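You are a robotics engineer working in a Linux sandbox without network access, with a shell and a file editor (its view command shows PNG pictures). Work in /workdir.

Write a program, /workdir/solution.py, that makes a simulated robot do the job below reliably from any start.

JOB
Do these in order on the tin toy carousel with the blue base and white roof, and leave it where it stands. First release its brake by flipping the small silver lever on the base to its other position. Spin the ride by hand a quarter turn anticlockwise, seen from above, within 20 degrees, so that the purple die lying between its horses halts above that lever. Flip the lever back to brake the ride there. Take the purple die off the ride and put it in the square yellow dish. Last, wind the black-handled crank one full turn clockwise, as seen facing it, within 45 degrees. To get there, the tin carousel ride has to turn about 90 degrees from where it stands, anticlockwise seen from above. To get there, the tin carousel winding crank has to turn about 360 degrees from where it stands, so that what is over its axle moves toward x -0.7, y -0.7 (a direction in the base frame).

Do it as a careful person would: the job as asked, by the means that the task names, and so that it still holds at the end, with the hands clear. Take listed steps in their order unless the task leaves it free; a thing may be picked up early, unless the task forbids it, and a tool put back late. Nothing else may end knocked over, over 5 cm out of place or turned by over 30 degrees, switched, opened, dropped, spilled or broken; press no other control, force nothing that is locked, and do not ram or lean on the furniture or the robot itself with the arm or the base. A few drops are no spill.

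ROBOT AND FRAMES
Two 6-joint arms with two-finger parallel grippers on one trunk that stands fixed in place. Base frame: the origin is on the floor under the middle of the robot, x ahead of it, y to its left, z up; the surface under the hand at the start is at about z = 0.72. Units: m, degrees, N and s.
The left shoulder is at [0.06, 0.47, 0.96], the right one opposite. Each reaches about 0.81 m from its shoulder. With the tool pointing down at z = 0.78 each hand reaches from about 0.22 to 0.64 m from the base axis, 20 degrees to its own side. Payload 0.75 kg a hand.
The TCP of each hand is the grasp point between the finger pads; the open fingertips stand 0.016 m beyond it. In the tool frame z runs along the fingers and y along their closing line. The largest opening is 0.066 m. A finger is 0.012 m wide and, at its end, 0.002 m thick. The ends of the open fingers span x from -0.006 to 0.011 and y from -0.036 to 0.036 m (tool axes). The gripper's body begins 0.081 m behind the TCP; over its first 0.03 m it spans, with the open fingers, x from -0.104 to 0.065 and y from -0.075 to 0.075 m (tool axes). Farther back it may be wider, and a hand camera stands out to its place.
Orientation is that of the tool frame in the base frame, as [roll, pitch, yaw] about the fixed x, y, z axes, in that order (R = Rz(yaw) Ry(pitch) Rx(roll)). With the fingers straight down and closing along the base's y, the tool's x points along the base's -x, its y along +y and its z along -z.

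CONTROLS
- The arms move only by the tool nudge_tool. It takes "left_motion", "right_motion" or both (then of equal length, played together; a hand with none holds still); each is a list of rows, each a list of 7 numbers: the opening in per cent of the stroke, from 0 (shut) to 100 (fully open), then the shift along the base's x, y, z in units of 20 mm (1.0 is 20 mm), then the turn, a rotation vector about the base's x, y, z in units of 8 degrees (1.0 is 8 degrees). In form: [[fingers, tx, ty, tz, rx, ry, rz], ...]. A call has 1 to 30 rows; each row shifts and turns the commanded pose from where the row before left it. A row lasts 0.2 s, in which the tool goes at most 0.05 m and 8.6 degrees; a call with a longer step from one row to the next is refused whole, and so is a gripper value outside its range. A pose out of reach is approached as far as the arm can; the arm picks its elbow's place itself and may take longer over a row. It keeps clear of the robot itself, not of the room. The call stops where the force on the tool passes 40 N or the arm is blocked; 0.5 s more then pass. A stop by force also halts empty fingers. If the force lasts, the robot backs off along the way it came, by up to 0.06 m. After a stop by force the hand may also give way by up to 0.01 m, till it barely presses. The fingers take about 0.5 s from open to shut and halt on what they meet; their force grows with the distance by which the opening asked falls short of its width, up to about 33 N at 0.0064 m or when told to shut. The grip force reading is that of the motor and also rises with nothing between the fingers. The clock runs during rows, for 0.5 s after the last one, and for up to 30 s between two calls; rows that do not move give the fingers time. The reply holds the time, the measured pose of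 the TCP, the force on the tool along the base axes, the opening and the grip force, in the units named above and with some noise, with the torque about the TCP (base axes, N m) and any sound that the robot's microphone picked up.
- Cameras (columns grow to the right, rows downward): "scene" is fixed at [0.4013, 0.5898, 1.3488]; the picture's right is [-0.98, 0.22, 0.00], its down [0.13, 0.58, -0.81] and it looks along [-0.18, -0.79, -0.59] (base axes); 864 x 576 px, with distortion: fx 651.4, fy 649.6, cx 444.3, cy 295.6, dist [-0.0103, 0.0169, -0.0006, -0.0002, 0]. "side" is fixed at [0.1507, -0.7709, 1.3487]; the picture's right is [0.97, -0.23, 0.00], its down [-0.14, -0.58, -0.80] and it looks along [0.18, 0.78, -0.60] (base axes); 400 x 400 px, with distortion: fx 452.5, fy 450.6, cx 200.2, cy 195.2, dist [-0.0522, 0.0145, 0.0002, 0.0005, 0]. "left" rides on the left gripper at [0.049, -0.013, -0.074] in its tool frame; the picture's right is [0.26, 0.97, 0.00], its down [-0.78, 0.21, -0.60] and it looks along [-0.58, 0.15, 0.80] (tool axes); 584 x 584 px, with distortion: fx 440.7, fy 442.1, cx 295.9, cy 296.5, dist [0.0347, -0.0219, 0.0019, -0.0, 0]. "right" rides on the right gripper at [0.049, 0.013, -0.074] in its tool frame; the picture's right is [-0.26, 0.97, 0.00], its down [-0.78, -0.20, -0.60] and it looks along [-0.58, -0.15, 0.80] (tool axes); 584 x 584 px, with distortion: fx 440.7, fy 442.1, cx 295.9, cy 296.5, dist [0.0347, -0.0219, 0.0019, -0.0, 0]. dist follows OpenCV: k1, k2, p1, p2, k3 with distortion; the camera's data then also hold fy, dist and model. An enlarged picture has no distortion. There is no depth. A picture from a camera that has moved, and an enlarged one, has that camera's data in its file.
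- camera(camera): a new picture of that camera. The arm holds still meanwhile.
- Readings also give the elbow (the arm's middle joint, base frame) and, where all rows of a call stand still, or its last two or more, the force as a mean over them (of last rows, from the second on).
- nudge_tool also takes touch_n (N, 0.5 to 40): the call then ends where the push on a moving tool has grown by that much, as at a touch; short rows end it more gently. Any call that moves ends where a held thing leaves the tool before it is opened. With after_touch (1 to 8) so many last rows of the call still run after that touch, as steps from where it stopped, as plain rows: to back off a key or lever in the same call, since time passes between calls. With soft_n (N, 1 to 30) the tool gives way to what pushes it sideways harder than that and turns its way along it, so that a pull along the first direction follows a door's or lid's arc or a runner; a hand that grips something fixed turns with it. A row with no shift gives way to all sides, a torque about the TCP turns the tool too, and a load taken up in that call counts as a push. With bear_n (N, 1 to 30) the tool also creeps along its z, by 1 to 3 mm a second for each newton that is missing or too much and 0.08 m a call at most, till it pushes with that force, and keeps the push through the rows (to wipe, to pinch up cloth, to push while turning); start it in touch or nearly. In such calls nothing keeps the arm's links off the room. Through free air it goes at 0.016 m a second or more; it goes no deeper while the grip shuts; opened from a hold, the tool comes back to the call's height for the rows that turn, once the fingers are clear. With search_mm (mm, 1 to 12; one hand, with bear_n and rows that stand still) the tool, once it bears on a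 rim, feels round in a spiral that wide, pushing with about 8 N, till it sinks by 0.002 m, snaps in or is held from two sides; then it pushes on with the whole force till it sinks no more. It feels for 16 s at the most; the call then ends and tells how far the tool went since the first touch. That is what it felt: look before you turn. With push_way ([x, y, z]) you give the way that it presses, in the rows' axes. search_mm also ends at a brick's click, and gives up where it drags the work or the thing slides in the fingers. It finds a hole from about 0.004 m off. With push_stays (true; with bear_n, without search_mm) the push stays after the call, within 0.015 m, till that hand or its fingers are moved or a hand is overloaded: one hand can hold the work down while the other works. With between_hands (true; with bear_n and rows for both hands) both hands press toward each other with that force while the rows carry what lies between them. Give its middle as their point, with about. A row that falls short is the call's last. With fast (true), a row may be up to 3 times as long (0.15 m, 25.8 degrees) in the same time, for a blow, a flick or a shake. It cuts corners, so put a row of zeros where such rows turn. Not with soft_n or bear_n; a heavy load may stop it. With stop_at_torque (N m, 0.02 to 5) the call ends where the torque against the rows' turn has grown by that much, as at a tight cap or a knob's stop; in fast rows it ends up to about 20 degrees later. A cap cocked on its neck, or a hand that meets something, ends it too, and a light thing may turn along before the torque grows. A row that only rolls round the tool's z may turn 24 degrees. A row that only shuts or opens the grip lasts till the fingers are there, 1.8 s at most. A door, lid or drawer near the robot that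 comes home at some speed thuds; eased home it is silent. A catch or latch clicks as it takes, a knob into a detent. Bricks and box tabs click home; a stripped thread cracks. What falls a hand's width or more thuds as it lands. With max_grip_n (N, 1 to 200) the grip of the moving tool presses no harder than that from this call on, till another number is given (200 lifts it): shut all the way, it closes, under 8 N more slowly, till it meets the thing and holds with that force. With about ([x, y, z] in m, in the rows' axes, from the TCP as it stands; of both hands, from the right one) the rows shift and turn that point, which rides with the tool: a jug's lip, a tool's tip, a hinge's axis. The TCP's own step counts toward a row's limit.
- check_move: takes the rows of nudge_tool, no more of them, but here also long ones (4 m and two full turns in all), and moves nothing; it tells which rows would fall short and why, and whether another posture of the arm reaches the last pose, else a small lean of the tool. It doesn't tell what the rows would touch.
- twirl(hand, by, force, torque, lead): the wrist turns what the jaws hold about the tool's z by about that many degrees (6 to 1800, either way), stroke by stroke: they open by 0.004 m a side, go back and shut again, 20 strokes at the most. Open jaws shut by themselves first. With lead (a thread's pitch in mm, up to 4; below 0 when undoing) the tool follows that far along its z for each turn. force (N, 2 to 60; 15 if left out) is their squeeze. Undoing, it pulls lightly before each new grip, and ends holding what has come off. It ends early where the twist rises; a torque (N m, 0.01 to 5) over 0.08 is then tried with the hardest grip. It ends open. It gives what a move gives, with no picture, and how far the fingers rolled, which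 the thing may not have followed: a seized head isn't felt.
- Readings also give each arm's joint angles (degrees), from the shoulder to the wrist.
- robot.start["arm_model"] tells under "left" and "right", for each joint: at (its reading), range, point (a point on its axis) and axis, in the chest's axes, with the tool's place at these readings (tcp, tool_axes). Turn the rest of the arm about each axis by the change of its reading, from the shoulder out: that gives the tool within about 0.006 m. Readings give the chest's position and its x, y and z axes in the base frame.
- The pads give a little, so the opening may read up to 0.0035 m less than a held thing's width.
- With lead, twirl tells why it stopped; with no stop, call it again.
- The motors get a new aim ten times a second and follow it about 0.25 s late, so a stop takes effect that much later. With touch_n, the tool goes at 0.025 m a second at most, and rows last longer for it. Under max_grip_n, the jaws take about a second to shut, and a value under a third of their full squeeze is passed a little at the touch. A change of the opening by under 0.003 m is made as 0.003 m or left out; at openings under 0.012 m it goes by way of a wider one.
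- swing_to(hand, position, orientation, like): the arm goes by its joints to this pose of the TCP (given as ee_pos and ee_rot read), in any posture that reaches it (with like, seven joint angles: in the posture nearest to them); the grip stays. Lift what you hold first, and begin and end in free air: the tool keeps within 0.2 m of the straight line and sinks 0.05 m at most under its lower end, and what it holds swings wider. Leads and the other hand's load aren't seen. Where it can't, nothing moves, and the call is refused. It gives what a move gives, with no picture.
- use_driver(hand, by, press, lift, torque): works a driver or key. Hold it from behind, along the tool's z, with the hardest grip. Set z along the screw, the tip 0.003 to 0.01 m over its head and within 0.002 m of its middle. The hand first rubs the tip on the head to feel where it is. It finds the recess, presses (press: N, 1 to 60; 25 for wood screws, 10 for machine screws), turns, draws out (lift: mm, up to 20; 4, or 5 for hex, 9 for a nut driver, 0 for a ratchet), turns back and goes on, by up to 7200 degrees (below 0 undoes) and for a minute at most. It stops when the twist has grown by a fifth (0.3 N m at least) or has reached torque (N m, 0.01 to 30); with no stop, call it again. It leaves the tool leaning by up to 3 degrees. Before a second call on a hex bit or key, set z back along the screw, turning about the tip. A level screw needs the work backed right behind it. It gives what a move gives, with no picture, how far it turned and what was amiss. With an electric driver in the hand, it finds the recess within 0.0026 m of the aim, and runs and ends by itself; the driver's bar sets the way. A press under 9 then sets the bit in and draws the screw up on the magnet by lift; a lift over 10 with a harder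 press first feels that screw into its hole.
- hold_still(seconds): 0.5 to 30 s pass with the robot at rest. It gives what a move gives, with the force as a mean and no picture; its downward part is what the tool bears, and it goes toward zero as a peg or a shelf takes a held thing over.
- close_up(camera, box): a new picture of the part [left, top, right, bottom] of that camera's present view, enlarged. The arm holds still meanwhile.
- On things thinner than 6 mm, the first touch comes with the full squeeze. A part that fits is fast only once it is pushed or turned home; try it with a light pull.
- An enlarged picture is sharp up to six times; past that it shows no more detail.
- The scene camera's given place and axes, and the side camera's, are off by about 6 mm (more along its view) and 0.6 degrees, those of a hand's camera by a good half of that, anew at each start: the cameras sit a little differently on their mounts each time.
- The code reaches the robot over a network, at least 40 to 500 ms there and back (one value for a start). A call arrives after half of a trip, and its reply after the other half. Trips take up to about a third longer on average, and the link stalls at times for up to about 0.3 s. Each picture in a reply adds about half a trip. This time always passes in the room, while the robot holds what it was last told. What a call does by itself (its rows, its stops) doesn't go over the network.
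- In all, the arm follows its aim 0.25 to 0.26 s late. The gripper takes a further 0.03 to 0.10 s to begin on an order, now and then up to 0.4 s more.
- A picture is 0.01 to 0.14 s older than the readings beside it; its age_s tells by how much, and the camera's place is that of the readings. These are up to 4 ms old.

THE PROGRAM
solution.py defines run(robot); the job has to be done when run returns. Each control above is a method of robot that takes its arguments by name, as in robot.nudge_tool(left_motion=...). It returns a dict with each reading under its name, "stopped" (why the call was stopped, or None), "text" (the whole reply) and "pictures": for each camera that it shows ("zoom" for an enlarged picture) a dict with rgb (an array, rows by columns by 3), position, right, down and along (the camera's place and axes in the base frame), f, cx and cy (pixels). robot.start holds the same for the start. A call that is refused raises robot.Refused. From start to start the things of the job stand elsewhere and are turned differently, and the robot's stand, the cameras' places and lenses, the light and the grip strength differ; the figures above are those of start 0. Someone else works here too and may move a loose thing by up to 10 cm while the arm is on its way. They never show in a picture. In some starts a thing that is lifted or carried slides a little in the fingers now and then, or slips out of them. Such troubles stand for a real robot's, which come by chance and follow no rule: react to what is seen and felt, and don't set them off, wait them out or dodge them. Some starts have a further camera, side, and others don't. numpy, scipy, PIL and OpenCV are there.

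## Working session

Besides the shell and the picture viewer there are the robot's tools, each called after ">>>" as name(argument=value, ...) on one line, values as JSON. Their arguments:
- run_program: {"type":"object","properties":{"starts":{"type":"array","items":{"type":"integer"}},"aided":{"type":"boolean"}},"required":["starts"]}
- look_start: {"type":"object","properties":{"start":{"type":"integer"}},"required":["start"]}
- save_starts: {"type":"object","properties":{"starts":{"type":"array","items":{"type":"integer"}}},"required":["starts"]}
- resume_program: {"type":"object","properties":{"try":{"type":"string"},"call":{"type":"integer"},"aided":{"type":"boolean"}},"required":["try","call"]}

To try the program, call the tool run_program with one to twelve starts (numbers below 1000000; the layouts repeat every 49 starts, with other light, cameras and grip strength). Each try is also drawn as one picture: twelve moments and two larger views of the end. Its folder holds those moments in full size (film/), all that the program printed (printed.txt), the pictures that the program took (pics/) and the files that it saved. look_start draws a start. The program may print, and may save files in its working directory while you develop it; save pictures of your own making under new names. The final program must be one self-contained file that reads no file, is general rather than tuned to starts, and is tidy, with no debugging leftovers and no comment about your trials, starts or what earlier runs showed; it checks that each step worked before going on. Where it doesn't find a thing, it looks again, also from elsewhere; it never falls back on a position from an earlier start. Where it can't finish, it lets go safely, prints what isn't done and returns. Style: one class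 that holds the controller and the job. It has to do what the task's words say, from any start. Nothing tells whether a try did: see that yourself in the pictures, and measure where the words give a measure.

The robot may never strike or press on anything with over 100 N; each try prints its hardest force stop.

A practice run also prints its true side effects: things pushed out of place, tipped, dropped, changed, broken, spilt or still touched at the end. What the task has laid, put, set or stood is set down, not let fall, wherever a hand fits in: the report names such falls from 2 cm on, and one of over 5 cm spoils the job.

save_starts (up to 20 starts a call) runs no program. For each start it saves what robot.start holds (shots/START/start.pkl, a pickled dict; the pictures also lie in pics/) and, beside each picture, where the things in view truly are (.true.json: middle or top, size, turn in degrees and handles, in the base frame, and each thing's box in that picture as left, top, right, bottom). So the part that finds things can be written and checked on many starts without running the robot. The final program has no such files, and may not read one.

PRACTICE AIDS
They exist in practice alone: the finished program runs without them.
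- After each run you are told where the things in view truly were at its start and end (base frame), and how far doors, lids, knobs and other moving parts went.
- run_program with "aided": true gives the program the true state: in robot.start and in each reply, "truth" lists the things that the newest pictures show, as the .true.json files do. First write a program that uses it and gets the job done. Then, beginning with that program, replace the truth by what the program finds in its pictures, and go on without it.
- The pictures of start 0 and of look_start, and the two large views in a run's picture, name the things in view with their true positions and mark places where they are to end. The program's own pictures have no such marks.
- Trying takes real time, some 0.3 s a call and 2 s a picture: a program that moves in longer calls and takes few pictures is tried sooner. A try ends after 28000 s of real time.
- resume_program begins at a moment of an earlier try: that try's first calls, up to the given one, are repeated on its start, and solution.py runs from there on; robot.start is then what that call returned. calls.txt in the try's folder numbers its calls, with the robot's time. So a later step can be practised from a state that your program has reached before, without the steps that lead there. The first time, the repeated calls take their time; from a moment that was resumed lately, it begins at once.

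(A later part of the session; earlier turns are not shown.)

```bash
cd /workdir/src; cat c_kin.py; sed -n 1,260p d_ctrl.py
```

```text
# ---------------------------------------------------------------- kinematics

def make_arm(start, hand):
    model = start["arm_model"][hand]
    chest = frame(start["chest position"], Rotation.from_matrix(np.array(start["chest axes"]).T).as_matrix())
    axes = np.array(model["axis"])[JOINTS] @ chest[:3, :3].T
    axes /= np.linalg.norm(axes, axis=1, keepdims=True)
    tool = chest @ frame(model["tcp"], Rotation.from_matrix(np.array(model["tool_axes"]).T).as_matrix())
    return SimpleNamespace(hand=hand, zero=np.radians(model["at"])[JOINTS], limits=np.radians(model["range"])[JOINTS],
                           points=apply(chest, np.array(model["point"])[JOINTS]), axes=axes, tool=tool,
                           cross=np.array([np.cross(np.eye(3), axis) for axis in axes]))


def chain(arm, joints):
    """The tool's pose, and a point on each joint's axis and that axis."""
    angles = (joints - arm.zero)[:, None, None]
    turns = np.eye(3) + np.sin(angles) * arm.cross + (1 - np.cos(angles)) * (arm.cross @ arm.cross)
    rotation, shift, points, axes = np.eye(3), np.zeros(3), [], []
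    for point, axis, joint_turn in zip(arm.points, arm.axes, turns):
        points.append(rotation @ point + shift)
        axes.append(rotation @ axis)
        rotation = rotation @ joint_turn
        shift = points[-1] - rotation @ point
    return frame(shift, rotation) @ arm.tool, np.array(points), np.array(axes)


def forward(arm, joints):
    return chain(arm, joints)[0]


def solve(arm, pose, seed):
    """The joints near the seed that give the pose, or None."""
    joints, weights = np.array(seed, float), np.repeat([1, 0.2], 3)
    for _ in range(40):
        tool, points, axes = chain(arm, joints)
        error = step_between(tool, pose) * weights
        if np.linalg.norm(error) < 2e-5:
            inside = (joints > arm.limits[:, 0] + 0.02).all() and (joints < arm.limits[:, 1] - 0.02).all()
            return joints if inside else None
        slopes = np.c_[np.cross(axes, tool[:3, 3] - points), axes].T * weights[:, None]
        step = slopes.T @ np.linalg.solve(slopes @ slopes.T + 1e-6 * np.eye(6), error)
        joints += step * min(1, 0.3 / np.abs(step).max())
    return None


def straight(start, end, spacing=0.01):
    """Poses along the straight line from start (left out) to end."""
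    step = step_between(start, end)
    count = int(max(np.linalg.norm(step[:3]), 0.2 * np.linalg.norm(step[3:])) / spacing) + 1
    return [displaced(start, step * k / count) for k in range(1, count + 1)]


def around(start, end, berth, haste):
    """Poses from start (left out) to end that keep the berth from the z axis and, with haste, sink early."""
    poses = straight(start, end, 0.015)
    for pose, share in zip(poses, np.linspace(0, 1, len(poses) + 1)[1:]):
        radius = np.hypot(*pose[:2, 3])
        least = min(berth, np.hypot(*start[:2, 3]) + 0.3 * share, np.hypot(*end[:2, 3]) + 0.3 * (1 - share))
        pose[:2, 3] *= max(1, least / radius)
        pose[2, 3] = end[2, 3] + (start[2, 3] - end[2, 3]) * (1 - share) ** haste
    return poses


def track(arm, poses, joints):
    """Joints that follow the poses from the given ones on without a jump, or None."""
    path = [joints]
    for pose in poses:
        path.append(solve(arm, pose, path[-1]))
        if path[-1] is None or np.abs(path[-1] - path[-2]).max() > 0.35:
            return None
    return path[1:]


def postures(arm, pose):
    """The sets of joints, elbow up, that give the pose: one for each way of bending the wrist."""
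    wrist = apply(pose @ inverse(arm.tool), arm.points[4])
    joints = np.array([np.radians(azimuth_of(wrist - arm.points[1])) * arm.axes[0, 2], 0.3, 1.7, 0, 0, 0])
    for _ in range(8):
        _, points, axes = chain(arm, joints)
        slopes = np.cross(axes[:3], points[4] - points[:3]).T
        joints[:3] += np.linalg.lstsq(slopes, wrist - points[4], rcond=None)[0].clip(-0.5, 0.5)
    if np.linalg.norm(wrist - points[4]) > 0.002:
        return []
    bend = np.arccos(np.clip(forward(arm, joints)[:3, 2] @ pose[:3, 2], -1, 1))
    found = []
    for way in (1, -1):
        seed = np.r_[joints[:3], 0, way * bend, 0]
        for joint, tool_axis in ((3, 2), (5, 0)):
            tool, _, axes = chain(arm, seed)
            seed[joint] = signed_angle(tool[:3, tool_axis], pose[:3, tool_axis], axes[joint])
        found.append(solve(arm, pose, seed))
    return [joints for joints in found if joints is not None]


def signed_angle(first, second, axis):
    return np.arctan2(np.cross(first, second) @ axis, first @ second - (first @ axis) * (second @ axis))


# ---------------------------------------------------------------- clearance

def shell(low, high, spacing=0.012):
    """Points on the faces of a box."""
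    points = grid(*[np.linspace(a, b, int((b - a) / spacing) + 2) for a, b in zip(low, high)])
    return points[(np.isclose(points, low) | np.isclose(points, high)).any(1)]


HAND_BODY = np.r_[shell((-0.025, -0.075, -0.105), (0.025, 0.075, -0.078)),
                  shell((-0.104, -0.025, -0.125), (-0.025, 0.025, -0.085)),
                  shell((0.025, -0.03, -0.1), (0.066, 0.03, -0.07)),
                  shell((-0.04, -0.035, -0.2), (0.03, 0.035, -0.105), 0.02)]


def finger_points(width):
    """Points on the edges of both fingers."""
    back = np.linspace(0, 0.094, 20)
    xs = [np.interp(back, (0, 0.063), ends) for ends in np.linspace((-0.004, -0.028), (0.01, 0.028), 5)]
    ys = [width / 2 + np.interp(back, (0, 0.063), ends) for ends in ((0, 0), (0.002, 0.0274))]
    return np.concatenate([np.c_[x, side * y, 0.016 - back] for x in xs for y in ys for side in (1, -1)])


def link_points(arm, joints):
    """Points along the middle of the arm from above the elbow to the wrist."""
    points = chain(arm, joints)[1]
    return np.r_[np.linspace(points[1], points[2], 4)[2:], np.linspace(points[2], points[4], 12)]


def box_distance(points, low, high):
    beyond = np.maximum(np.array(low) - points, points - np.array(high))
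    return np.linalg.norm(beyond.clip(0), axis=-1) + beyond.max(-1).clip(None, 0)


def body_distance(points):
    """Distances from the drum, the column and the roof; points in the carousel's frame."""
    section = np.c_[np.hypot(points[:, 0], points[:, 1]), points[:, 2]]
    cone = np.maximum((section - (ROOF_R, 0.2518)) @ (0.46, 0.89), box_distance(section, (-1, ROOF_Z), (ROOF_R, 0.32)))
    return np.min([box_distance(section, (-1, -1), (DRUM_R, RIM_Z)), box_distance(section, (-1, 0.1), (RIM_R, RIM_Z)),
                   box_distance(section, (-1, 0), (DECK_R, DECK_Z)), box_distance(section, (-1, 0), (COLUMN_R, ROOF_Z)),
                   cone], 0)


def shape_distance(points, pose, shape):
    """Distances from the boxes around the solids of a shape at that pose."""
    local = apply(inverse(pose), points)
    return np.min([box_distance(local, corners.min(0), corners.max(0)) for _, corners in shape], 0)


def horse_distance(points, ride):
    """Distances from the horses' stands, poles, legs, bodies and heads; points in the carousel's frame."""
    parts = []
    for azimuth in HORSE_AZIMUTHS:
        local = apply(inverse(turn(Z, ride + azimuth) @ frame(HORSE_R * X)), points)
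        section = np.c_[np.hypot(local[:, 0], local[:, 1]), local[:, 2]]
        parts += [box_distance(section, (-1, 0), (0.021, 0.12)), box_distance(section, (-1, 0), (0.002, ROOF_Z)),
                  box_distance(local, (-0.005, -0.014, 0), (0.005, 0.014, 0.15)) - 0.004,
                  box_distance(local, (0, -0.0165, 0.151), (0, 0.0165, 0.157)) - 0.009,
                  box_distance(local, (-0.007, -0.039, 0.168), (0.007, -0.008, 0.193))]
    return np.min(parts, 0)


class Unfinished(Exception):
    """A try at a step has failed."""


class CarouselJob:
    """The controller of both arms and the job. Poses are in the carousel's frame unless said otherwise."""

    PARK = np.radians([10, -25, 105, 0, 100, 10])
    LEADS = np.radians([[-0.1, -1.8, -0.9, -0.2, -0.1, -0.2], [0.1, 0.0, 0.0, 0.2, 0.1, 0.2]])
    LEARNING = np.array([0.3, 0.9, 0.7, 0.15, 0.25, 0.15])
    STIFFNESS = np.array([150, 150, 150, 90, 90, 90])
    YAW, RIDE, CRANK = 3, 4, 5

    def __init__(self, robot):
        self.robot = robot
        self.arms = {hand: make_arm(robot.start, hand) for hand in HANDS}
        self.left, self.right = self.arms.values()
        self.fixed_cameras = [name for name in ("scene", "side") if name in robot.start["pictures"]]
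        self.read(robot.start)
        # The estimate: the carousel's x, y, z and yaw, the angles of its ride and its crank,
        # then for each arm six joint offsets and the seat of its camera.
        self.state = np.zeros(30)
        arm_spread = np.r_[np.radians([1.2, 1, 1, 3, 2, 3.5]), [0.004] * 3, [0.006] * 3]
        self.covariance = np.diag(np.r_[0, 0, 0.003, 0, 3, 3, arm_spread, arm_spread] ** 2)
        self.lever, self.die, self.dish, self.table = -LEVER_SWING, None, None, None
        self.braked, self.ride_goal, self.crank_goal, self.crank_push = None, None, None, 0.0
        self.located, self.setbacks, self.random = False, 0, np.random.default_rng(0)
        for index, arm in enumerate(self.arms.values()):
            arm.offsets, arm.seat = slice(6 + 12 * index, 12 + 12 * index), slice(12 + 12 * index, 18 + 12 * index)
            arm.home, arm.command, arm.opening, arm.leads = arm.joints, arm.joints, arm.width, self.LEADS.copy()
            arm.other, arm.way_out, arm.parked, arm.calibrated = self.arms[HANDS[1 - index]], [], False, False
            arm.view = make_view(robot.start["pictures"][arm.hand])
            self.seat_camera(arm)

    @property
    def ride(self):
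        return self.state[self.RIDE]

    @property
    def crank(self):
        return self.state[self.CRANK]

    def toy(self, state=None):
        """The carousel's frame in the base frame."""
        x, y, z, yaw = (self.state if state is None else state)[:4]
        return frame((x, y, TABLE_Z + z)) @ turn(Z, yaw)

    def solids(self):
        return carousel(self.lever, self.ride, self.crank)

    def doubt(self, shift=0.0, yaw=0.0, ride=0.0, crank=0.0):
        """Widens the estimate's spread, after something may have moved."""
        self.covariance[:6, :6] += np.diag(np.array([shift, shift, 0, yaw, ride, crank]) ** 2)

    # ------------------------------------------------------------ moving

    def read(self, reply):
        self.reply = reply
        for hand, arm in self.arms.items():
            arm.joints = np.radians(reply[f"{hand}_joint angles"])[JOINTS]
            axes = Rotation.from_euler("xyz", reply[f"{hand}_ee_rot"], degrees=True).as_matrix()
            self.refine_joints(arm, frame(reply[f"{hand}_ee_pos"], axes), 0.005)
            arm.width = reply[f"{hand}_gripper_width"]

    @staticmethod
    def refine_joints(arm, reading, limit):
        """The tool's pose is read more finely than the joints are."""
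        arm.reading, finer = reading, solve(arm, reading, arm.joints)
        if finer is not None and np.abs(finer - arm.joints).max() < limit:
            arm.joints = finer

    def true_joints(self, arm):
        return arm.joints + self.state[arm.offsets]

    def tool(self, arm):
        """Where the tool truly is."""
        return inverse(self.toy()) @ forward(arm, self.true_joints(arm))

    def send(self, arm, commands, pause=2, **options):
        """Plays a list of motor commands, split into rows that the robot takes. Tells whether all of them ran."""
        rows = []
        for command in commands:
            start, poses = arm.command, [forward(arm, arm.command)]
            size = step_between(poses[0], forward(arm, command))
            count = int(max(np.linalg.norm(size[:3]) / 0.04, np.linalg.norm(size[3:]) / 0.13)) + 1
            poses += [forward(arm, start + (command - start) * k / count) for k in range(1, count + 1)]
            rows += [step_between(a, b) / np.repeat([0.02, np.radians(8)], 3) for a, b in zip(poses, poses[1:])]
            arm.command = command
        percent = float(np.clip(100 * arm.opening / STROKE, 0, 100))
        rows = [[percent, *row.tolist()] for row in rows + [np.zeros(6)] * pause]
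        for first in range(0, len(rows), 30):
            self.read(self.robot.nudge_tool(**{f"{arm.hand}_motion": rows[first:first + 30]}, **options))
            if self.reply["stopped"]:
                arm.command, arm.other.command = arm.joints, arm.other.joints
                return False
        return True

    def grip(self, arm, opening, force=200):
        arm.opening = opening
        self.send(arm, [], pause=5, max_grip_n=force)

    def follow(self, arm, poses, pushes=None):
        """Goes through the poses, pushing with the given forces. Tells whether it got through.

        Each motor is led by as much as friction and weight hold it back; free moves refine these leads.
        """
        path = track(arm, [self.toy() @ pose for pose in poses], self.true_joints(arm))
        if path is None:
            raise Unfinished(f"the {arm.hand} arm can't reach")
        commands, here, lead, way = [], arm.joints, np.clip(arm.command - arm.joints, *arm.leads), np.zeros(6)
        for index, joints in enumerate(path):
            step = joints - self.state[arm.offsets] - here
            moving = np.abs(step) > 0.001
            here, way = here + moving * step, np.where(moving, np.sign(step), way)
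            lead = np.where(moving, np.where(way > 0, arm.leads[1], arm.leads[0]), lead)
            commands.append(here + lead)
            if pushes is not None:
                tool, points, axes = chain(arm, joints)
                torques = np.cross(axes, tool[:3, 3] - points) @ self.toy()[:3, :3] @ pushes[index]
                commands[-1] += torques / self.STIFFNESS
        done = self.send(arm, commands)
        if done and pushes is None:
            change = self.LEARNING * np.clip(here - arm.joints, -0.03, 0.03)
            arm.leads += change * np.array([way < 0, way > 0]) + 0.4 * change * np.array([way > 0, way < 0])
            arm.leads = np.sort(np.clip(arm.leads, self.LEADS - 0.03, self.LEADS + 0.03), axis=0)
        return done

    def glide(self, arm, pose, tolerance=0.002, spacing=0.01, corrections=3, shortfall=0.004):
        """Moves the tool along a straight line and corrects what is left of the way."""
        for poses in [straight(self.tool(arm), pose, spacing)] + [[pose]] * corrections:
            if not self.follow(arm, poses):
                raise Unfinished(f"the {arm.hand} hand was stopped")
            error = step_between(self.tool(arm), pose)
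            distance = np.linalg.norm(error[:3])
            if distance < tolerance and np.linalg.norm(error[3:]) < 0.01 + 5 * tolerance:
                return
        if distance > tolerance + shortfall:
            raise Unfinished(f"the {arm.hand} hand is held back")

    def swing(self, arm, joints, longest=1.2):
        """Goes by the joints to true joint positions; in shorter swings where the robot refuses a long one."""
        start = self.true_joints(arm)
        lead = np.where(joints > start, arm.leads[1], arm.leads[0])
        arm.parked = False
        for stop in np.linspace(start, joints, int(np.abs(joints - start).max() / longest) + 2)[1:]:
            command = stop - self.state[arm.offsets] + lead
            pose = forward(arm, command)
            try:
                self.read(self.robot.swing_to(
                    hand=arm.hand, position=pose[:3, 3].tolist(), like=np.insert(np.degrees(command), 2, 0).tolist(),
                    orientation=Rotation.from_matrix(pose[:3, :3]).as_euler("xyz", degrees=True).tolist()))
            except self.robot.Refused:
                if longest < 0.3:
                    raise
                self.swing(arm, stop, longest / 2.5)
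                continue
            if self.reply["stopped"] or np.abs(command - arm.joints)[:3].max() > 0.12:
                arm.command, arm.other.command = arm.joints, arm.other.joints
                raise Unfinished(f"the {arm.hand} arm was stopped on its way")
            arm.command = command

    # ------------------------------------------------------------ planning

    def surroundings(self, arm, touched=None):
        """A function that gives the distances of points from all that this arm must keep clear of."""
        toy, other = self.toy(), arm.other
        controls = [(lever_frame(self.lever), LEVER), (crank_frame(self.crank), CRANK)]
        hand = cKDTree(apply(self.tool(other), np.r_[HAND_BODY, finger_points(other.opening)]))
        links = cKDTree(apply(inverse(toy), link_points(other, self.true_joints(other))))

        def distances(points):
            return np.min([points[:, 2], box_distance(apply(toy, points), *ROBOT_STAND),
                           box_distance(points, *FAR_SIDE), body_distance(points), horse_distance(points, self.ride),
                           *(shape_distance(points, pose, shape) for pose, shape in controls if shape is not touched),
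                           self.dish_distance(points), hand.query(points, distance_upper_bound=0.1)[0] - 0.025,
                           links.query(points, distance_upper_bound=0.15)[0] - 0.06], 0)

        return distances

    def dish_distance(self, points):
        """Distances from the wall of the dish, once that has been found."""
        if self.dish is None:
            return np.ones(len(points))
        local = apply(inverse(self.dish), points)
        section = np.c_[np.abs(local[:, :2]).max(1), local[:, 2]]
        return box_distance(section, (DISH_SIDE / 2 - 0.006, -1), (DISH_SIDE / 2, DISH_HEIGHT))

    @staticmethod
    def hand_room(distances, poses, opening):
        """The least distances of the hand's body and of its fingers from the surroundings."""
        return [distances(np.concatenate([apply(pose, points) for pose in poses])).min()
                for points in (HAND_BODY, finger_points(opening))]

    def link_room(self, arm, distances, joints):
        return distances(apply(inverse(self.toy()), link_points(arm, joints))).min() - LINK_R

    def travel(self, arm, goal):
        """Swings to true joint positions, by way of up to two others where the direct way isn't clear."""
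        start, distances = self.true_joints(arm), self.surroundings(arm)

        def room(joints):
            pose = inverse(self.toy()) @ forward(arm, joints)
            return min(self.link_room(arm, distances, joints), *self.hand_room(distances, [pose], arm.opening))

        def clear(first, second, wanted):
            """Near a tight start or goal, less room has to do."""
            for joints in np.linspace(first, second, int(np.abs(second - first).max() / 0.08) + 3)[1:-1]:
                eased = [gap - 0.003 + wanted * np.abs(joints - end).max() for end, gap in ends]
                if room(joints) < min(wanted, *eased):
                    return False
            return True

        def detour(share, size):
            joints = start + (goal - start) * share
            tool, points, axes = chain(arm, joints)
            outward = polar(1, azimuth_of((tool - self.toy())[:3, 3]))
            sizes = self.random.uniform(0, size, 3) * np.r_[1, self.random.integers(0, 2, 2)]
            shift = sizes @ [Z, -tool[:3, 2], outward] + self.random.normal(0, size / 10, 3)
            slopes = np.cross(axes[:3], tool[:3, 3] - points[:3]).T
            return joints + np.r_[np.linalg.lstsq(slopes, shift, rcond=None)[0].clip(-0.8, 0.8), 0, 0, 0]

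        ends = [(joints, room(joints)) for joints in (start, goal)]
        routes = [(), (0.5,), (0,), (1,), (0.1, 0.9), (0, 1)] * 60
        for attempt, shares in enumerate(routes):
            stops = [detour(share, min(0.25, 0.06 + 0.004 * attempt)) for share in shares] + [goal]
            inside = all((arm.limits[:, 0] < stop).all() and (stop < arm.limits[:, 1]).all() for stop in stops)
            wanted = np.interp(attempt, (30, 300), (0.04, 0.015))
            if inside and all(clear(first, second, wanted) for first, second in zip([start] + stops, stops)):
                for stop in stops:
                    self.swing(arm, stop)
                return
        raise Unfinished(f"there is no clear way for the {arm.hand} arm")

    def choose(self, arm, plans):
        """The best of some plans that the arm can carry out, with the joints at its first pose, or None.

        A plan has a list of tool poses and a merit, in metres of clearance. Stretched or straight joints
        and long swings count against it; after setbacks chance has a say, so that other plans get tried.
        """
        best, distances = None, self.surroundings(arm)
        for plan in plans:
            plan.merit += self.random.normal(0, 0.0004 * self.setbacks)
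        for plan in sorted(plans, key=lambda plan: -plan.merit):
            if best and plan.merit < best.score + 0.002:
                break
            poses = [self.toy() @ pose for ends in zip(plan.poses, plan.poses[1:]) for pose in straight(*ends, 0.025)]
            for joints in postures(arm, self.toy() @ plan.poses[0]):
                path = track(arm, poses, joints)
                if path is None:
                    continue
                path = np.array([joints] + path)
                slack = np.min([path - arm.limits[:, 0], arm.limits[:, 1] - path])
                score = plan.merit - (0.04 * max(0, 0.45 - np.abs(path[:, 4]).min()) + 0.04 * max(0, 0.25 - slack)
                                      + 0.02 * max(0, 0.9 - path[:, 2].min())
                                      + 0.0004 * np.abs(joints - self.true_joints(arm)).sum())
                if ((not best or score > best.score)
                        and min(self.link_room(arm, distances, joints) for joints in path[::2]) > 0.01):
                    best = SimpleNamespace(**vars(plan), score=score, joints=joints)
        return best
```

```bash
cd /workdir/src; sed -n 260,520p d_ctrl.py
```

```text
    def can_follow(self, arm, poses):
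        """Tells whether the arm can go through the poses from where it is, with room to spare."""
        path = track(arm, [self.toy() @ pose for pose in poses], self.true_joints(arm))
        if path is None or np.min([path - arm.limits[:, 0], arm.limits[:, 1] - path]) < 0.1:
            return False
        distances = self.surroundings(arm)
        wanted = np.minimum(0.015, np.array(self.hand_room(distances, [self.tool(arm)], arm.width)) - 0.003)
        return (np.abs(path)[:, [2, 4]].min() > 0.35 and (self.hand_room(distances, poses, arm.width) > wanted).all()
                and min(self.link_room(arm, distances, joints) for joints in path[::2]) > 0.01)

    def begin(self, arm, plan):
        """Takes the hand to a plan's first pose."""
        if plan is None:
            raise Unfinished(f"the {arm.hand} hand finds no way to its work")
        if plan.opening != arm.opening:
            self.grip(arm, plan.opening)
        self.travel(arm, plan.joints)

    def back_out(self, arm):
        """Leaves a tight place by the way that was noted on going in."""
        while arm.way_out:
            try:
                self.follow(arm, straight(self.tool(arm), arm.way_out.pop(0), 0.012))
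            except Unfinished:
                continue

    def park(self, arm):
        self.back_out(arm)
        if not arm.parked:
            (self.travel if self.located else self.swing)(arm, self.PARK)
            arm.parked = True

    def face(self, arm, target, distance, azimuths, elevations, marks=None):
        """Points the hand's camera at the target, with the marks in sight if it can. Tells whether it got there."""
        aim = frame(arm.mount[:3, 3], Rotation.align_vectors([arm.mount[:3, :3] @ (0, -0.22, 1)], [Z])[0].as_matrix())
        marks, distances, plans = [target] if marks is None else marks, self.surroundings(arm), []
        for azimuth, elevation, roll in grid(azimuths, elevations, range(0, 360, 45)):
            pose = tool_pose(target, azimuth + 180, elevation, roll) @ frame(-distance * Z) @ inverse(aim)
            room = min(self.hand_room(distances, [pose], arm.opening))
            view = SimpleNamespace(pose=pose @ arm.mount, covers=self.covers(arm, 0.006), focal=1.25 * arm.view.focal,
                                   centre=arm.view.centre, size=arm.view.size)
            if room > 0.025:
                merit = (0.2 * min(room, 0.05) + 0.1 * in_sight(view, marks).mean()
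                         + self.random.normal(0, 0.003 * self.setbacks))
                plans.append(SimpleNamespace(poses=[pose], merit=merit))
        plan = self.choose(arm, plans)
        if plan:
            self.travel(arm, plan.joints)
        return plan is not None

    # ------------------------------------------------------------ seeing

    def mount(self, arm, state):
        return displaced(arm.mount, state[arm.seat])

    def covers(self, arm, margin):
        """The fingers in the frame of the hand's camera."""
        return placed(inverse(self.mount(arm, self.state)), fingers(arm.width, margin))

    def camera_pose(self, arm, state):
        return inverse(self.toy(state)) @ forward(arm, arm.joints + state[arm.offsets]) @ self.mount(arm, state)

    def seat_camera(self, arm):
        """Finds from the fingers' outlines where the camera sits on the hand."""
        arm.mount = inverse(arm.reading) @ arm.view.pose

        def build(seat):
            return placed(inverse(frame(seat) @ arm.mount), fingers(arm.width))

        span, results = np.linspace(-0.009, 0.009, 13), []
        for depth in span[::2]:
            seats = grid(span, span, [depth])
            guess = seats[np.argmax(shift_scores(arm.view, build(np.zeros(3)), -seats @ arm.mount[:3, :3], 5))]
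            results.append(fit(arm.view, build, guess, np.zeros(3), 0.004 ** 2 * np.eye(3), (12, 8, 5)))
        result = max(results, key=lambda result: result.hits)
        arm.seat_fits = results  # DEV
        if result.match > 0.4:
            index = np.arange(3) + arm.seat.start
            self.state[index] = result.values
            self.covariance[index, index] = 0.0007 ** 2

    def take_view(self, camera):
        view = make_view(self.robot.camera(camera=camera)["pictures"][camera])
        if camera in self.arms:
            arm = self.arms[camera]
            self.refine_joints(arm, view.pose @ inverse(arm.mount), 0.02)
            view.pose, view.covers = self.camera_pose(arm, self.state), self.covers(arm, 0.002)
        else:
            view.pose = inverse(self.toy()) @ view.pose
        view.camera = camera
        return view

    def close_up(self, view, point, radius):
        """An enlarged picture of what lies around a point in the view that was taken last."""
        point = apply(inverse(view.pose), point)
        half = np.clip(radius * view.focal[0] / point[2], view.size[0] / 12, view.size[1] / 3)
        middle = np.clip(project(view, point), half, view.size - 1 - half)
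        reply = self.robot.close_up(camera=view.camera, box=np.r_[middle - half, middle + half].astype(int).tolist())
        zoom = make_view(reply["pictures"]["zoom"])
        zoom.pose = view.pose @ inverse(view.given_pose) @ zoom.given_pose
        zoom.covers = placed(inverse(zoom.pose) @ view.pose, view.covers)
        return zoom

    def sight(self, arm, state):
        """The camera's pose, and how that pose and the angles of ride and crank change with the estimate."""
        pose = self.camera_pose(arm, state)
        slopes = np.array([step_between(pose, self.camera_pose(arm, state + step)) / 1e-5
                           for step in 1e-5 * np.eye(len(state))]).T
        return pose, np.r_[slopes, np.eye(len(state))[[self.RIDE, self.CRANK]]]

    def look(self, arm, strict=True):
        """Fits the carousel to a new picture of the hand's camera and refines the estimate with it."""
        view = self.take_view(arm.hand)
        self.doubt(0.0005, 0.15, 0.1, 0.1)
        self.covariance[arm.offsets, arm.offsets] += 0.002 ** 2 * np.eye(6)
        noise = np.diag(np.repeat([0.0004, 0.0015, 0.7], [3, 3, 2]) ** 2)
        pose, slopes = self.sight(arm, self.state)
        spread = 2 * slopes @ self.covariance @ slopes.T + 9 * noise

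        def build(values):
            solids = carousel(self.lever, self.ride + values[6], self.crank + values[7])
            return placed(inverse(displaced(pose, values)), solids)

        span = np.linspace(-1, 1, 13) * min(0.045, 2 * np.sqrt(np.diag(spread)[:3].max()))
        shifts = grid(span, span, span[::2])
        shift = shifts[np.argmax(shift_scores(view, build(np.zeros(8)), shifts, 6))]
        result = fit(view, build, np.r_[-pose[:3, :3] @ shift, np.zeros(5)], np.zeros(8), spread, (30, 20, 12, 8, 5))
        view.result = result  # DEV
        if result.points < 30 or (result.match < 0.42 and not strict):
            return view
        if result.match < 0.42:
            self.located = False
            raise Unfinished("the carousel isn't where it was")
        seen = displaced(pose, result.values)
        error = np.linalg.inv(result.information + np.diag([1.0] * 6 + [1e-4] * 2)) + noise
        state = self.state
        for _ in range(3):
            pose, slopes = self.sight(arm, state)
            gain = self.covariance @ slopes.T @ np.linalg.inv(slopes @ self.covariance @ slopes.T + error)
            miss = np.r_[step_between(pose, seen), result.values[6:]]
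            miss[:6] += slopes[:6] @ (state - self.state)
            state = self.state + gain @ miss
        self.state, self.covariance = state, self.covariance - gain @ slopes @ self.covariance
        view.pose = self.camera_pose(arm, state)
        return view

    def search(self, view):
        """Looks for the carousel all over a picture and takes its place from there. Tells whether it is found."""
        to_camera = inverse(self.toy() @ view.pose)
        span = np.linspace(-0.1, 0.1, 21)
        shifts, fits = grid(span, span, [0], [0]), []

        def build(values):
            return placed(to_camera @ self.toy(values), self.solids())

        def refit(guess, reaches):
            return fit(view, build, guess, guess, np.diag(np.array([0.03, 0.03, 0.005, 3]) ** 2), reaches)

        for middle in grid((0.42, 0.62), (-0.2, 0, 0.2), [0], [self.state[self.YAW]]):
            scores = shift_scores(view, build(middle), shifts[:, :3] @ to_camera[:3, :3].T, 6)
            fits.append((scores.max(), middle + shifts[np.argmax(scores)]))
        best = max((refit(guess, (16, 10, 6)) for _, guess in sorted(fits, key=lambda pair: -pair[0])[:3]),
                   key=lambda result: result.hits * result.match)
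        turns = np.arange(-40, 41, 4)
        scores = scan(view, lambda yaw: placed(view.pose, build(best.values + (0, 0, 0, yaw))), turns)
        best = refit(best.values + (0, 0, 0, turns[np.argmax(scores - 0.0005 * np.abs(turns))]), (6, 4))
        view.result = best  # DEV
        if best.match < 0.5 or best.hits < 60:
            return False
        self.state[[0, 1, self.YAW]] = best.values[[0, 1, 3]]
        self.doubt(0.012, 3)
        return True

    def locate(self):
        """Finds the carousel with a fixed camera, or else with a hand's camera from high above."""
        for arm in self.arms.values():
            self.park(arm)
        for camera in self.fixed_cameras + list(HANDS):
            if camera in self.arms:
                self.swing(self.arms[camera], self.arms[camera].home)
            found = self.search(self.take_view(camera))
            if camera in self.arms:
                self.park(self.arms[camera])
            if found:
                self.located, self.left.calibrated, self.right.calibrated = True, False, False
                return
        raise Unfinished("the carousel isn't to be seen")

    def survey(self, arm):
        """Looks at the whole carousel from the front. The left hand reads off its crank, the right its lever."""
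        self.back_out(arm)
        if not self.located:
            self.locate()
        self.park(arm.other)
        if not self.holds_die(arm) and arm.opening < STROKE:
            self.grip(arm, STROKE)
        marks = [polar(0.155, 180, 0.03), polar(0.155, 180, 0.07), polar(0.195, CRANK_AZIMUTH, 0.01)] * 3
        marks += [polar(0.1, *place) for place in grid((120, 180, 240), (0.11, 0.17))] + [polar(0.12, 180, 0.25)]
        target, azimuths = polar(0.08, 165, 0.09), (175, 190, 205)
        if arm is self.left:
            target, azimuths = polar(0.09, 155, 0.08), (158, 168, 180)
            marks += [apply(crank_frame(angle), (0.18, 0, -CRANK_THROW)) for angle in range(0, 360, 60)]
        if not self.face(arm, target, 0.34, azimuths, (20, 30), marks):
            raise Unfinished(f"the {arm.hand} hand gets no view of the carousel")
        view = self.look(arm)
        self.read_ride(view)
        (self.read_crank if arm is self.left else self.read_lever)(view)
        arm.calibrated = True
        return self.look(arm)

    def read_lever(self, view):
        """Seen from above, the lowered lever is paler than the base all along; of the raised one just the end is."""
        wall = np.array([polar(DRUM_R, *place) for place in grid((166, 169, 191, 194), (0.025, 0.035, 0.045))])
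        top = grid(np.linspace(-0.026, -0.01, 9), (-0.002, 0, 0.002), [0.003])
        end = grid((-0.028, -0.026, -0.024), (-0.002, 0, 0.002), (0, 0.002))
        top, end = apply(lever_frame(-LEVER_SWING), top), apply(lever_frame(LEVER_SWING), end)
        if not in_sight(view, np.r_[top, end]).all() or in_sight(view, wall).sum() < 3:
            raise Unfinished("the lever isn't to be seen")
        wall, top, end = (colour_at(view, "pale", points) for points in (wall, top, end))
        lowered, raised = np.quantile(top, 0.2) - np.median(wall), end.mean() - np.median(wall)
        view.lever_scores = lowered, raised  # DEV
        if not (lowered > 0.7 or lowered < 0.5 < raised):
            raise Unfinished("the lever's position can't be told")
        self.lever = -LEVER_SWING if lowered > 0.7 else LEVER_SWING

    def read_crank(self, view):
        angles = self.crank + np.arange(-180, 180, 6)
        scores = scan(view, lambda angle: placed(crank_frame(angle), CRANK) + unlit(BASE), angles)
        view.crank_scores = scores  # DEV
        if scores.max() < 0.3:
            raise Unfinished("the crank isn't to be seen")
        self.reset_angle(self.CRANK, angles[np.argmax(scores)], 9)

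    def read_ride(self, view):
        """The outlines tell the ride's angle up to quarter turns; the horses' colours tell the rest."""
        angles = self.ride + np.arange(-45, 45, 3)
        scores = scan(view, lambda angle: placed(turn(Z, angle), RIDE) + unlit(BASE), angles)
        view.ride_scores = scores  # DEV
        angles = angles[np.argmax(scores)] + np.array([0, 90, -90, 180])
        flank, votes = grid([HORSE_R], np.linspace(-0.012, 0.012, 5), (0.152, 0.158)), np.array([4.0, 0, 0, 0])
        for index, angle in enumerate(angles):
            for azimuth, colour in HORSE_COLOURS:
                if abs(wrapped(angle + azimuth - azimuth_of(view.pose[:3, 3]))) < 85:
                    votes[index] += (colour_at(view, colour, apply(turn(Z, angle + azimuth), flank)) - 0.3).sum()
        view.quarter_scores = votes  # DEV
        self.reset_angle(self.RIDE, angles[np.argmax(votes)], 4.5)

    def reset_angle(self, index, angle, slack):
        if abs(angle - self.state[index]) > slack:
            self.state[index] = angle
            self.covariance[index, index] += (1.5 * slack) ** 2
```

```bash
cd /workdir/src; sed -n 1,260p f_job.py
```

```text
    def ready(self, arm):
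        """Makes sure that the arm has had a look at the whole carousel since it was last located."""
        if not (self.located and arm.calibrated):
            self.survey(arm)

    # ------------------------------------------------------------ holding the carousel

    def steady(self, arm):
        """Presses the shut fingertips on the rim of the base: lever and crank are stiff enough to shift the toy."""
        distances, plans = self.surroundings(arm), []
        azimuths, sign = ((125, 135), -1) if arm is self.left else ((205, 215, 225), 1)
        for azimuth, aside, pitch, roll in grid(azimuths, (0, 15, 30), (35, 45), (-90, 90)):
            press = pad_pose(polar(0.122, azimuth, RIM_Z), azimuth + 180 + sign * aside, pitch, roll, 0)
            poses = [frame(polar(0.05, azimuth, 0.03)) @ press, frame(0.01 * Z) @ press, press]
            merit = min(0.02, self.hand_room(distances, poses, 0)[0]) - 0.00005 * (aside + azimuth - azimuths[0])
            plans.append(SimpleNamespace(poses=poses, opening=0.0, merit=merit))
        plan = self.choose(arm, plans)
        self.begin(arm, plan)
        self.look(arm)
        arm.way_out = plan.poses[1::-1]
        self.glide(arm, plan.poses[1], 0.003)
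        self.look(arm, strict=False)
        self.glide(arm, frame(0.002 * Z) @ plan.poses[2])
        for push in (6, 10, 14, 17, 20):
            if not self.follow(arm, [plan.poses[2]], [-push * Z]):
                raise Unfinished("the press on the rim was stopped")
            if np.linalg.norm(self.reply[f"{arm.hand}_force"]) > 27:
                break
        if np.linalg.norm((self.tool(arm) - plan.poses[2])[:3, 3]) > 0.008:
            raise Unfinished("the fingertips have missed the rim")

    # ------------------------------------------------------------ the lever

    @staticmethod
    def lever_plan(goal, heading, pitch):
        """A finger's pad lifts the lever from below; the back of the shut fingers presses it down.

        The hand is rolled till the pad lies level along the lever, so that it meets the lever's very end.
        As the push grows, the pad swivels on that end, which keeps the two from sticking.
        """
        lifts = goal > 0
        opening, aside, end = (0.04, 0.02, (-0.0275, -0.005)) if lifts else (0.0, 0.007, (-0.025, 0))
        roll = -90 - np.degrees(np.arctan(np.sin(np.radians(pitch)) / np.tan(np.radians(heading))))

        def pose(angle, gap=0.0, back=0.0, effort=0.0):
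            point = apply(lever_frame(angle), (*end, -np.sign(goal) * (0.0025 + gap))) + lifts * 0.002 * X
            swivel = turn(Y, -14 * lifts * effort)
            return tool_pose(point, heading, pitch, roll) @ swivel @ frame((-PAD_X, aside, 0.012 - TIP_Z - back))

        poses = [frame(0.04 * Z) @ pose(-goal, 0.006, 0.08), pose(-goal, 0.006, 0.035), pose(-goal, 0.006),
                 pose(goal, effort=1)]
        return SimpleNamespace(opening=opening, pose=pose, poses=poses)

    def flip_lever(self, goal):
        """Pushes the lever harder and harder until it snaps over."""
        arm, way = self.right, np.sign(goal)
        distances, plans = self.surroundings(arm, LEVER), []
        for heading, pitch in grid(range(30, 65, 5), range(23, 42, 3)):
            plan = self.lever_plan(goal, heading, pitch)
            body, tips = self.hand_room(distances, plan.poses, plan.opening)
            slant = -plan.poses[2][:3, 2] @ lever_frame(-LEVER_SWING)[:3, 2]
            plan.merit = min(body, 0.016) + min(tips, 0.008) - 0.025 * slant
            plan.name = (heading, pitch, body, tips)  # DEV
            plans.append(plan)
        plan = self.choose(arm, plans)
        self.begin(arm, plan)
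        self.look(arm)
        arm.way_out = plan.poses[1::-1]
        self.glide(arm, plan.poses[1], 0.003)
        self.look(arm, strict=False)
        self.glide(arm, plan.poses[2], spacing=0.006)
        effort = 0.0
        for push in range(2, 28, 2):
            rise = (pad_point(self.tool(arm), 0.012) - pad_point(plan.pose(0), 0.012))[2]
            angle = np.degrees(np.arcsin(np.clip(rise / 0.025, -1, 1)))
            if angle * way > 15 or "click" in self.reply.get("heard", ""):
                break
            angle, effort = np.clip(angle + 10 * way, -20, 20), np.clip((push - 4) / 12, 0, 1)
            normal = way * lever_frame(min(angle * way, 0) * way)[:3, 2]
            self.follow(arm, [plan.pose(angle, effort=effort)], [push * normal])
        self.lever = goal
        arm.way_out = [plan.pose(goal, 0.007, back, effort) for back in (0, 0.04)] + [plan.poses[0]]
        self.back_out(arm)
        self.doubt(0.003, 1.5)

    def set_lever(self, goal):
        """Tells whether the lever is seen at that angle afterwards."""
        for arm in (self.left, self.right) if goal > 0 else (self.right,):
            self.ready(arm)
        if self.lever != goal:
            if goal > 0:
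                self.steady(self.left)
            self.flip_lever(goal)
            self.back_out(self.left)
            self.survey(self.right)
        return self.lever == goal

    # ------------------------------------------------------------ the ride

    def drag_roof(self, degrees):
        """Turns the ride with the shut fingertips resting on its roof."""
        arm, radius, height = self.right, 0.095, 0.268
        middle = azimuth_of(apply(inverse(self.toy()), arm.points[1]))
        start, distances, plans = middle - degrees / 2, self.surroundings(arm), []
        for aside, pitch, roll in grid((-25, 0, 25), (25, 40, 55), (0, -90, 90, 180)):
            def pose(angle, lift=0.0, axes=(middle + 180 + aside, pitch, roll)):
                return pad_pose(polar(radius, start + angle, height + lift), *axes, 0)

            poses = [pose(0, 0.045), pose(0), pose(degrees / 2), pose(degrees), pose(degrees, 0.045)]
            merit = min(0.03, self.hand_room(distances, poses, 0)[0]) - 0.0001 * abs(pitch - 40)
            plans.append(SimpleNamespace(pose=pose, poses=poses, opening=0.0, merit=merit))
            plans[-1].name = (aside, pitch, roll)  # DEV
        plan = self.choose(arm, plans)
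        self.begin(arm, plan)
        arm.way_out = [plan.poses[0]]
        self.glide(arm, plan.pose(0, 0.015), 0.004)
        self.follow(arm, [plan.pose(0, lift) for lift in (0.01, 0.005, 0, -0.004)], np.outer((0, 0, -1, -2), Z))
        tip = pad_point(self.tool(arm), 0)
        first, turned, lift = azimuth_of(tip), 0.0, tip[2] - height - 0.001
        self.doubt(0.001, 0.5, 0.05 * abs(degrees) + 2)
        for _ in range(8):
            angles = turned + np.linspace(0.25, 1, 4) * np.clip(degrees - turned, -22, 22)
            arm.way_out = [plan.pose(angles[-1], 0.045)]
            going = self.follow(arm, [plan.pose(angle, lift) for angle in angles], [-4 * Z] * 4)
            turned = wrapped(azimuth_of(pad_point(self.tool(arm), 0)) - first)
            if not going or (degrees - turned) * np.sign(degrees) < 2.5:
                break
        self.state[self.RIDE] += turned
        arm.way_out = [frame(0.045 * Z) @ self.tool(arm)]
        self.back_out(arm)

    def turn_ride(self):
        """Tells whether the ride is seen to stand a quarter turn on. It is never turned against its brake."""
        for slack in (5, 5, 6, 8):
            self.ready(self.right)
            if abs(self.ride_goal - self.ride) > slack and self.set_lever(-self.braked):
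                self.drag_roof(np.clip(self.ride_goal - self.ride, -100, 100))
                self.survey(self.right)
        return abs(self.ride_goal - self.ride) < 10

    def keep_ride(self):
        """Tells whether the ride is still seen braked at its goal; sets it right first if it has slipped."""
        self.survey(self.right)
        if abs(self.ride_goal - self.ride) > 16 and not self.turn_ride():
            return False
        return self.set_lever(self.braked)

    # ------------------------------------------------------------ finding the die and the dish

    @staticmethod
    def on_deck(point):
        return np.hypot(*point[:2]) < RIM_R

    def on_table(self, point):
        x, y, _ = apply(inverse(self.table) @ self.toy(), point)
        return np.hypot(*point[:2]) > DRUM_R and -0.3 < x < 0.2 and -0.7 < y < 0.5

    def in_dish(self, point):
        return self.dish is not None and np.abs(apply(inverse(self.dish), point)[:2]).max() < DISH_SIDE / 2

    def table_points(self, offsets):
        """Points on the table, given by their offsets from the carousel along the base's axes."""
        return [apply(inverse(self.toy()) @ self.table, (x, y, 0)) * (1, 1, 0) for x, y in offsets]

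    def spot_die(self, view, near=None):
        """The die on the ride, in the dish or on the table; with near, only within a few centimetres of that pose.

        In the dish's yellow light only its top looks purple.
        """
        for colour, height, place, screens in (("purple", DECK_Z, self.on_deck, []),
                                               ("not yellow", DISH_FLOOR, self.in_dish, []),
                                               ("purple", 0, self.on_table, SCREEN)):
            def allowed(point, place=place):
                return place(point) and (near is None or np.linalg.norm(point - near[:3, 3]) < 0.04)

            die = spot(view, colour, DIE_CORNERS, height + DIE_SIDE / 2, allowed, screens)
            if die is not None and (colour == "purple" or self.shows_die(view, die)):
                return die
        return None

    @staticmethod
    def shows_die(view, die):
        """Tells whether the picture has some purple where the top of a die at that pose would be."""
        span = np.linspace(-0.008, 0.008, 9)
        return colour_at(view, "purple", apply(die, grid(span, span, span[-1:]))).sum() > 4

    def spot_dish(self, view):
        dish = spot(view, "yellow", DISH_CORNERS, 0, self.on_table, SCREEN, 0.4)
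        return dish if dish is not None and self.shows_dish(view, dish) else None

    def shows_dish(self, view, dish):
        """Tells whether the picture is yellow just where a dish at that pose would be."""
        span = np.linspace(-0.12, 0.12, 40)
        points = apply(dish, grid(span, span, [0]))
        held = [(None, 1.6 * DIE_CORNERS + pad_point(self.tool(arm), 0.005))
                for arm in self.arms.values() if self.holds_die(arm)]
        points = points[in_sight(view, points, SCREEN + held)]
        covered = ~in_sight(view, points, [(None, apply(dish, DISH_CORNERS))])
        yellow = colour_at(view, "yellow", points) > 0.5
        view.overlap = ((covered & yellow).sum(), (covered | yellow).sum())  # DEV
        return (covered & yellow).sum() > 0.75 * max(80, (covered | yellow).sum())

    def table_views(self, hints):
        """Pictures of the table by the hands' cameras: at the poses that are hinted at, then all around."""
        around = (-0.08, -0.34), (-0.2, -0.1), (0.08, -0.27), (-0.15, -0.48), (-0.2, 0.12), (0, 0.28)
        for place in [hint[:3, 3] * (1, 1, 0) for hint in hints if hint is not None] + self.table_points(around):
            arm = self.right if apply(self.toy(), place)[1] < 0.1 else self.left
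            marks = place + grid((-0.08, 0, 0.08), (-0.08, 0, 0.08), [0])
            self.park(arm.other)
            if self.face(arm, place, 0.32, range(90, 271, 30), (55, 70), marks):
                yield self.take_view(arm.hand)

    def find_dish(self):
        """The fixed cameras only give hints, since the carousel may hide much of the dish from them."""
        hints = [self.spot_dish(self.take_view(camera)) for camera in self.fixed_cameras[::-1]]
        for view in self.table_views(hints + [self.dish]):
            dish = self.spot_dish(view)
            if dish is not None:
                self.dish = dish
                return
        raise Unfinished("the dish isn't to be seen")

    def find_die(self):
        """Looks for the die where it was last known to be, then on the ride, then all over the table."""
        def views():
            if self.die is not None and not self.on_deck(self.die[:3, 3]):
                yield from islice(self.table_views([self.die]), 1)
            yield self.survey(self.right)
            yield from self.table_views([self.spot_die(self.take_view(camera)) for camera in self.fixed_cameras])
            yield self.survey(self.left)

        for view in views():
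            die = self.spot_die(view)
            if die is not None:
                finer, dish = self.spot_die(self.close_up(view, die[:3, 3], 0.035), die), self.spot_dish(view)
                self.die, self.dish = die if finer is None else finer, self.dish if dish is None else dish
                return
        raise Unfinished("the die isn't to be seen")

    # ------------------------------------------------------------ moving the die

    @staticmethod
    def holds_die(arm):
        return arm.opening == 0 and 0.011 < arm.width < 0.028

    def die_plan(self, heading, pitch, overlap, play):
        """On the ride the hand slopes down, then goes in level between two horses; elsewhere it goes along its fingers.

        The fingers clear the die by the play, and their tips pass its nearer side corner by the overlap.
        """
        centre, slant = self.die[:3, 3], np.radians(abs(wrapped(heading - azimuth_of(self.die[:3, 0]), 90)))
        opening = np.ptp(apply(self.die, DIE_CORNERS) @ polar(1, heading + 90)) + 2 * play
        depth = overlap - DIE_SIDE / 2 * (np.cos(slant) - np.sin(slant))
        level = max(0.016, 0.075 - np.hypot(*centre[:2]))

        def pose(back, lift=0.0):
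            grasp = pad_pose(self.die[:3, 3] + lift * Z, heading, pitch, 0, depth)
            if self.on_deck(centre):
                return frame(polar(-back, heading, 0.004 + 0.08 * back + max(0, back - level))) @ grasp
            return frame(0.002 * Z) @ grasp @ frame(-back * Z)
```

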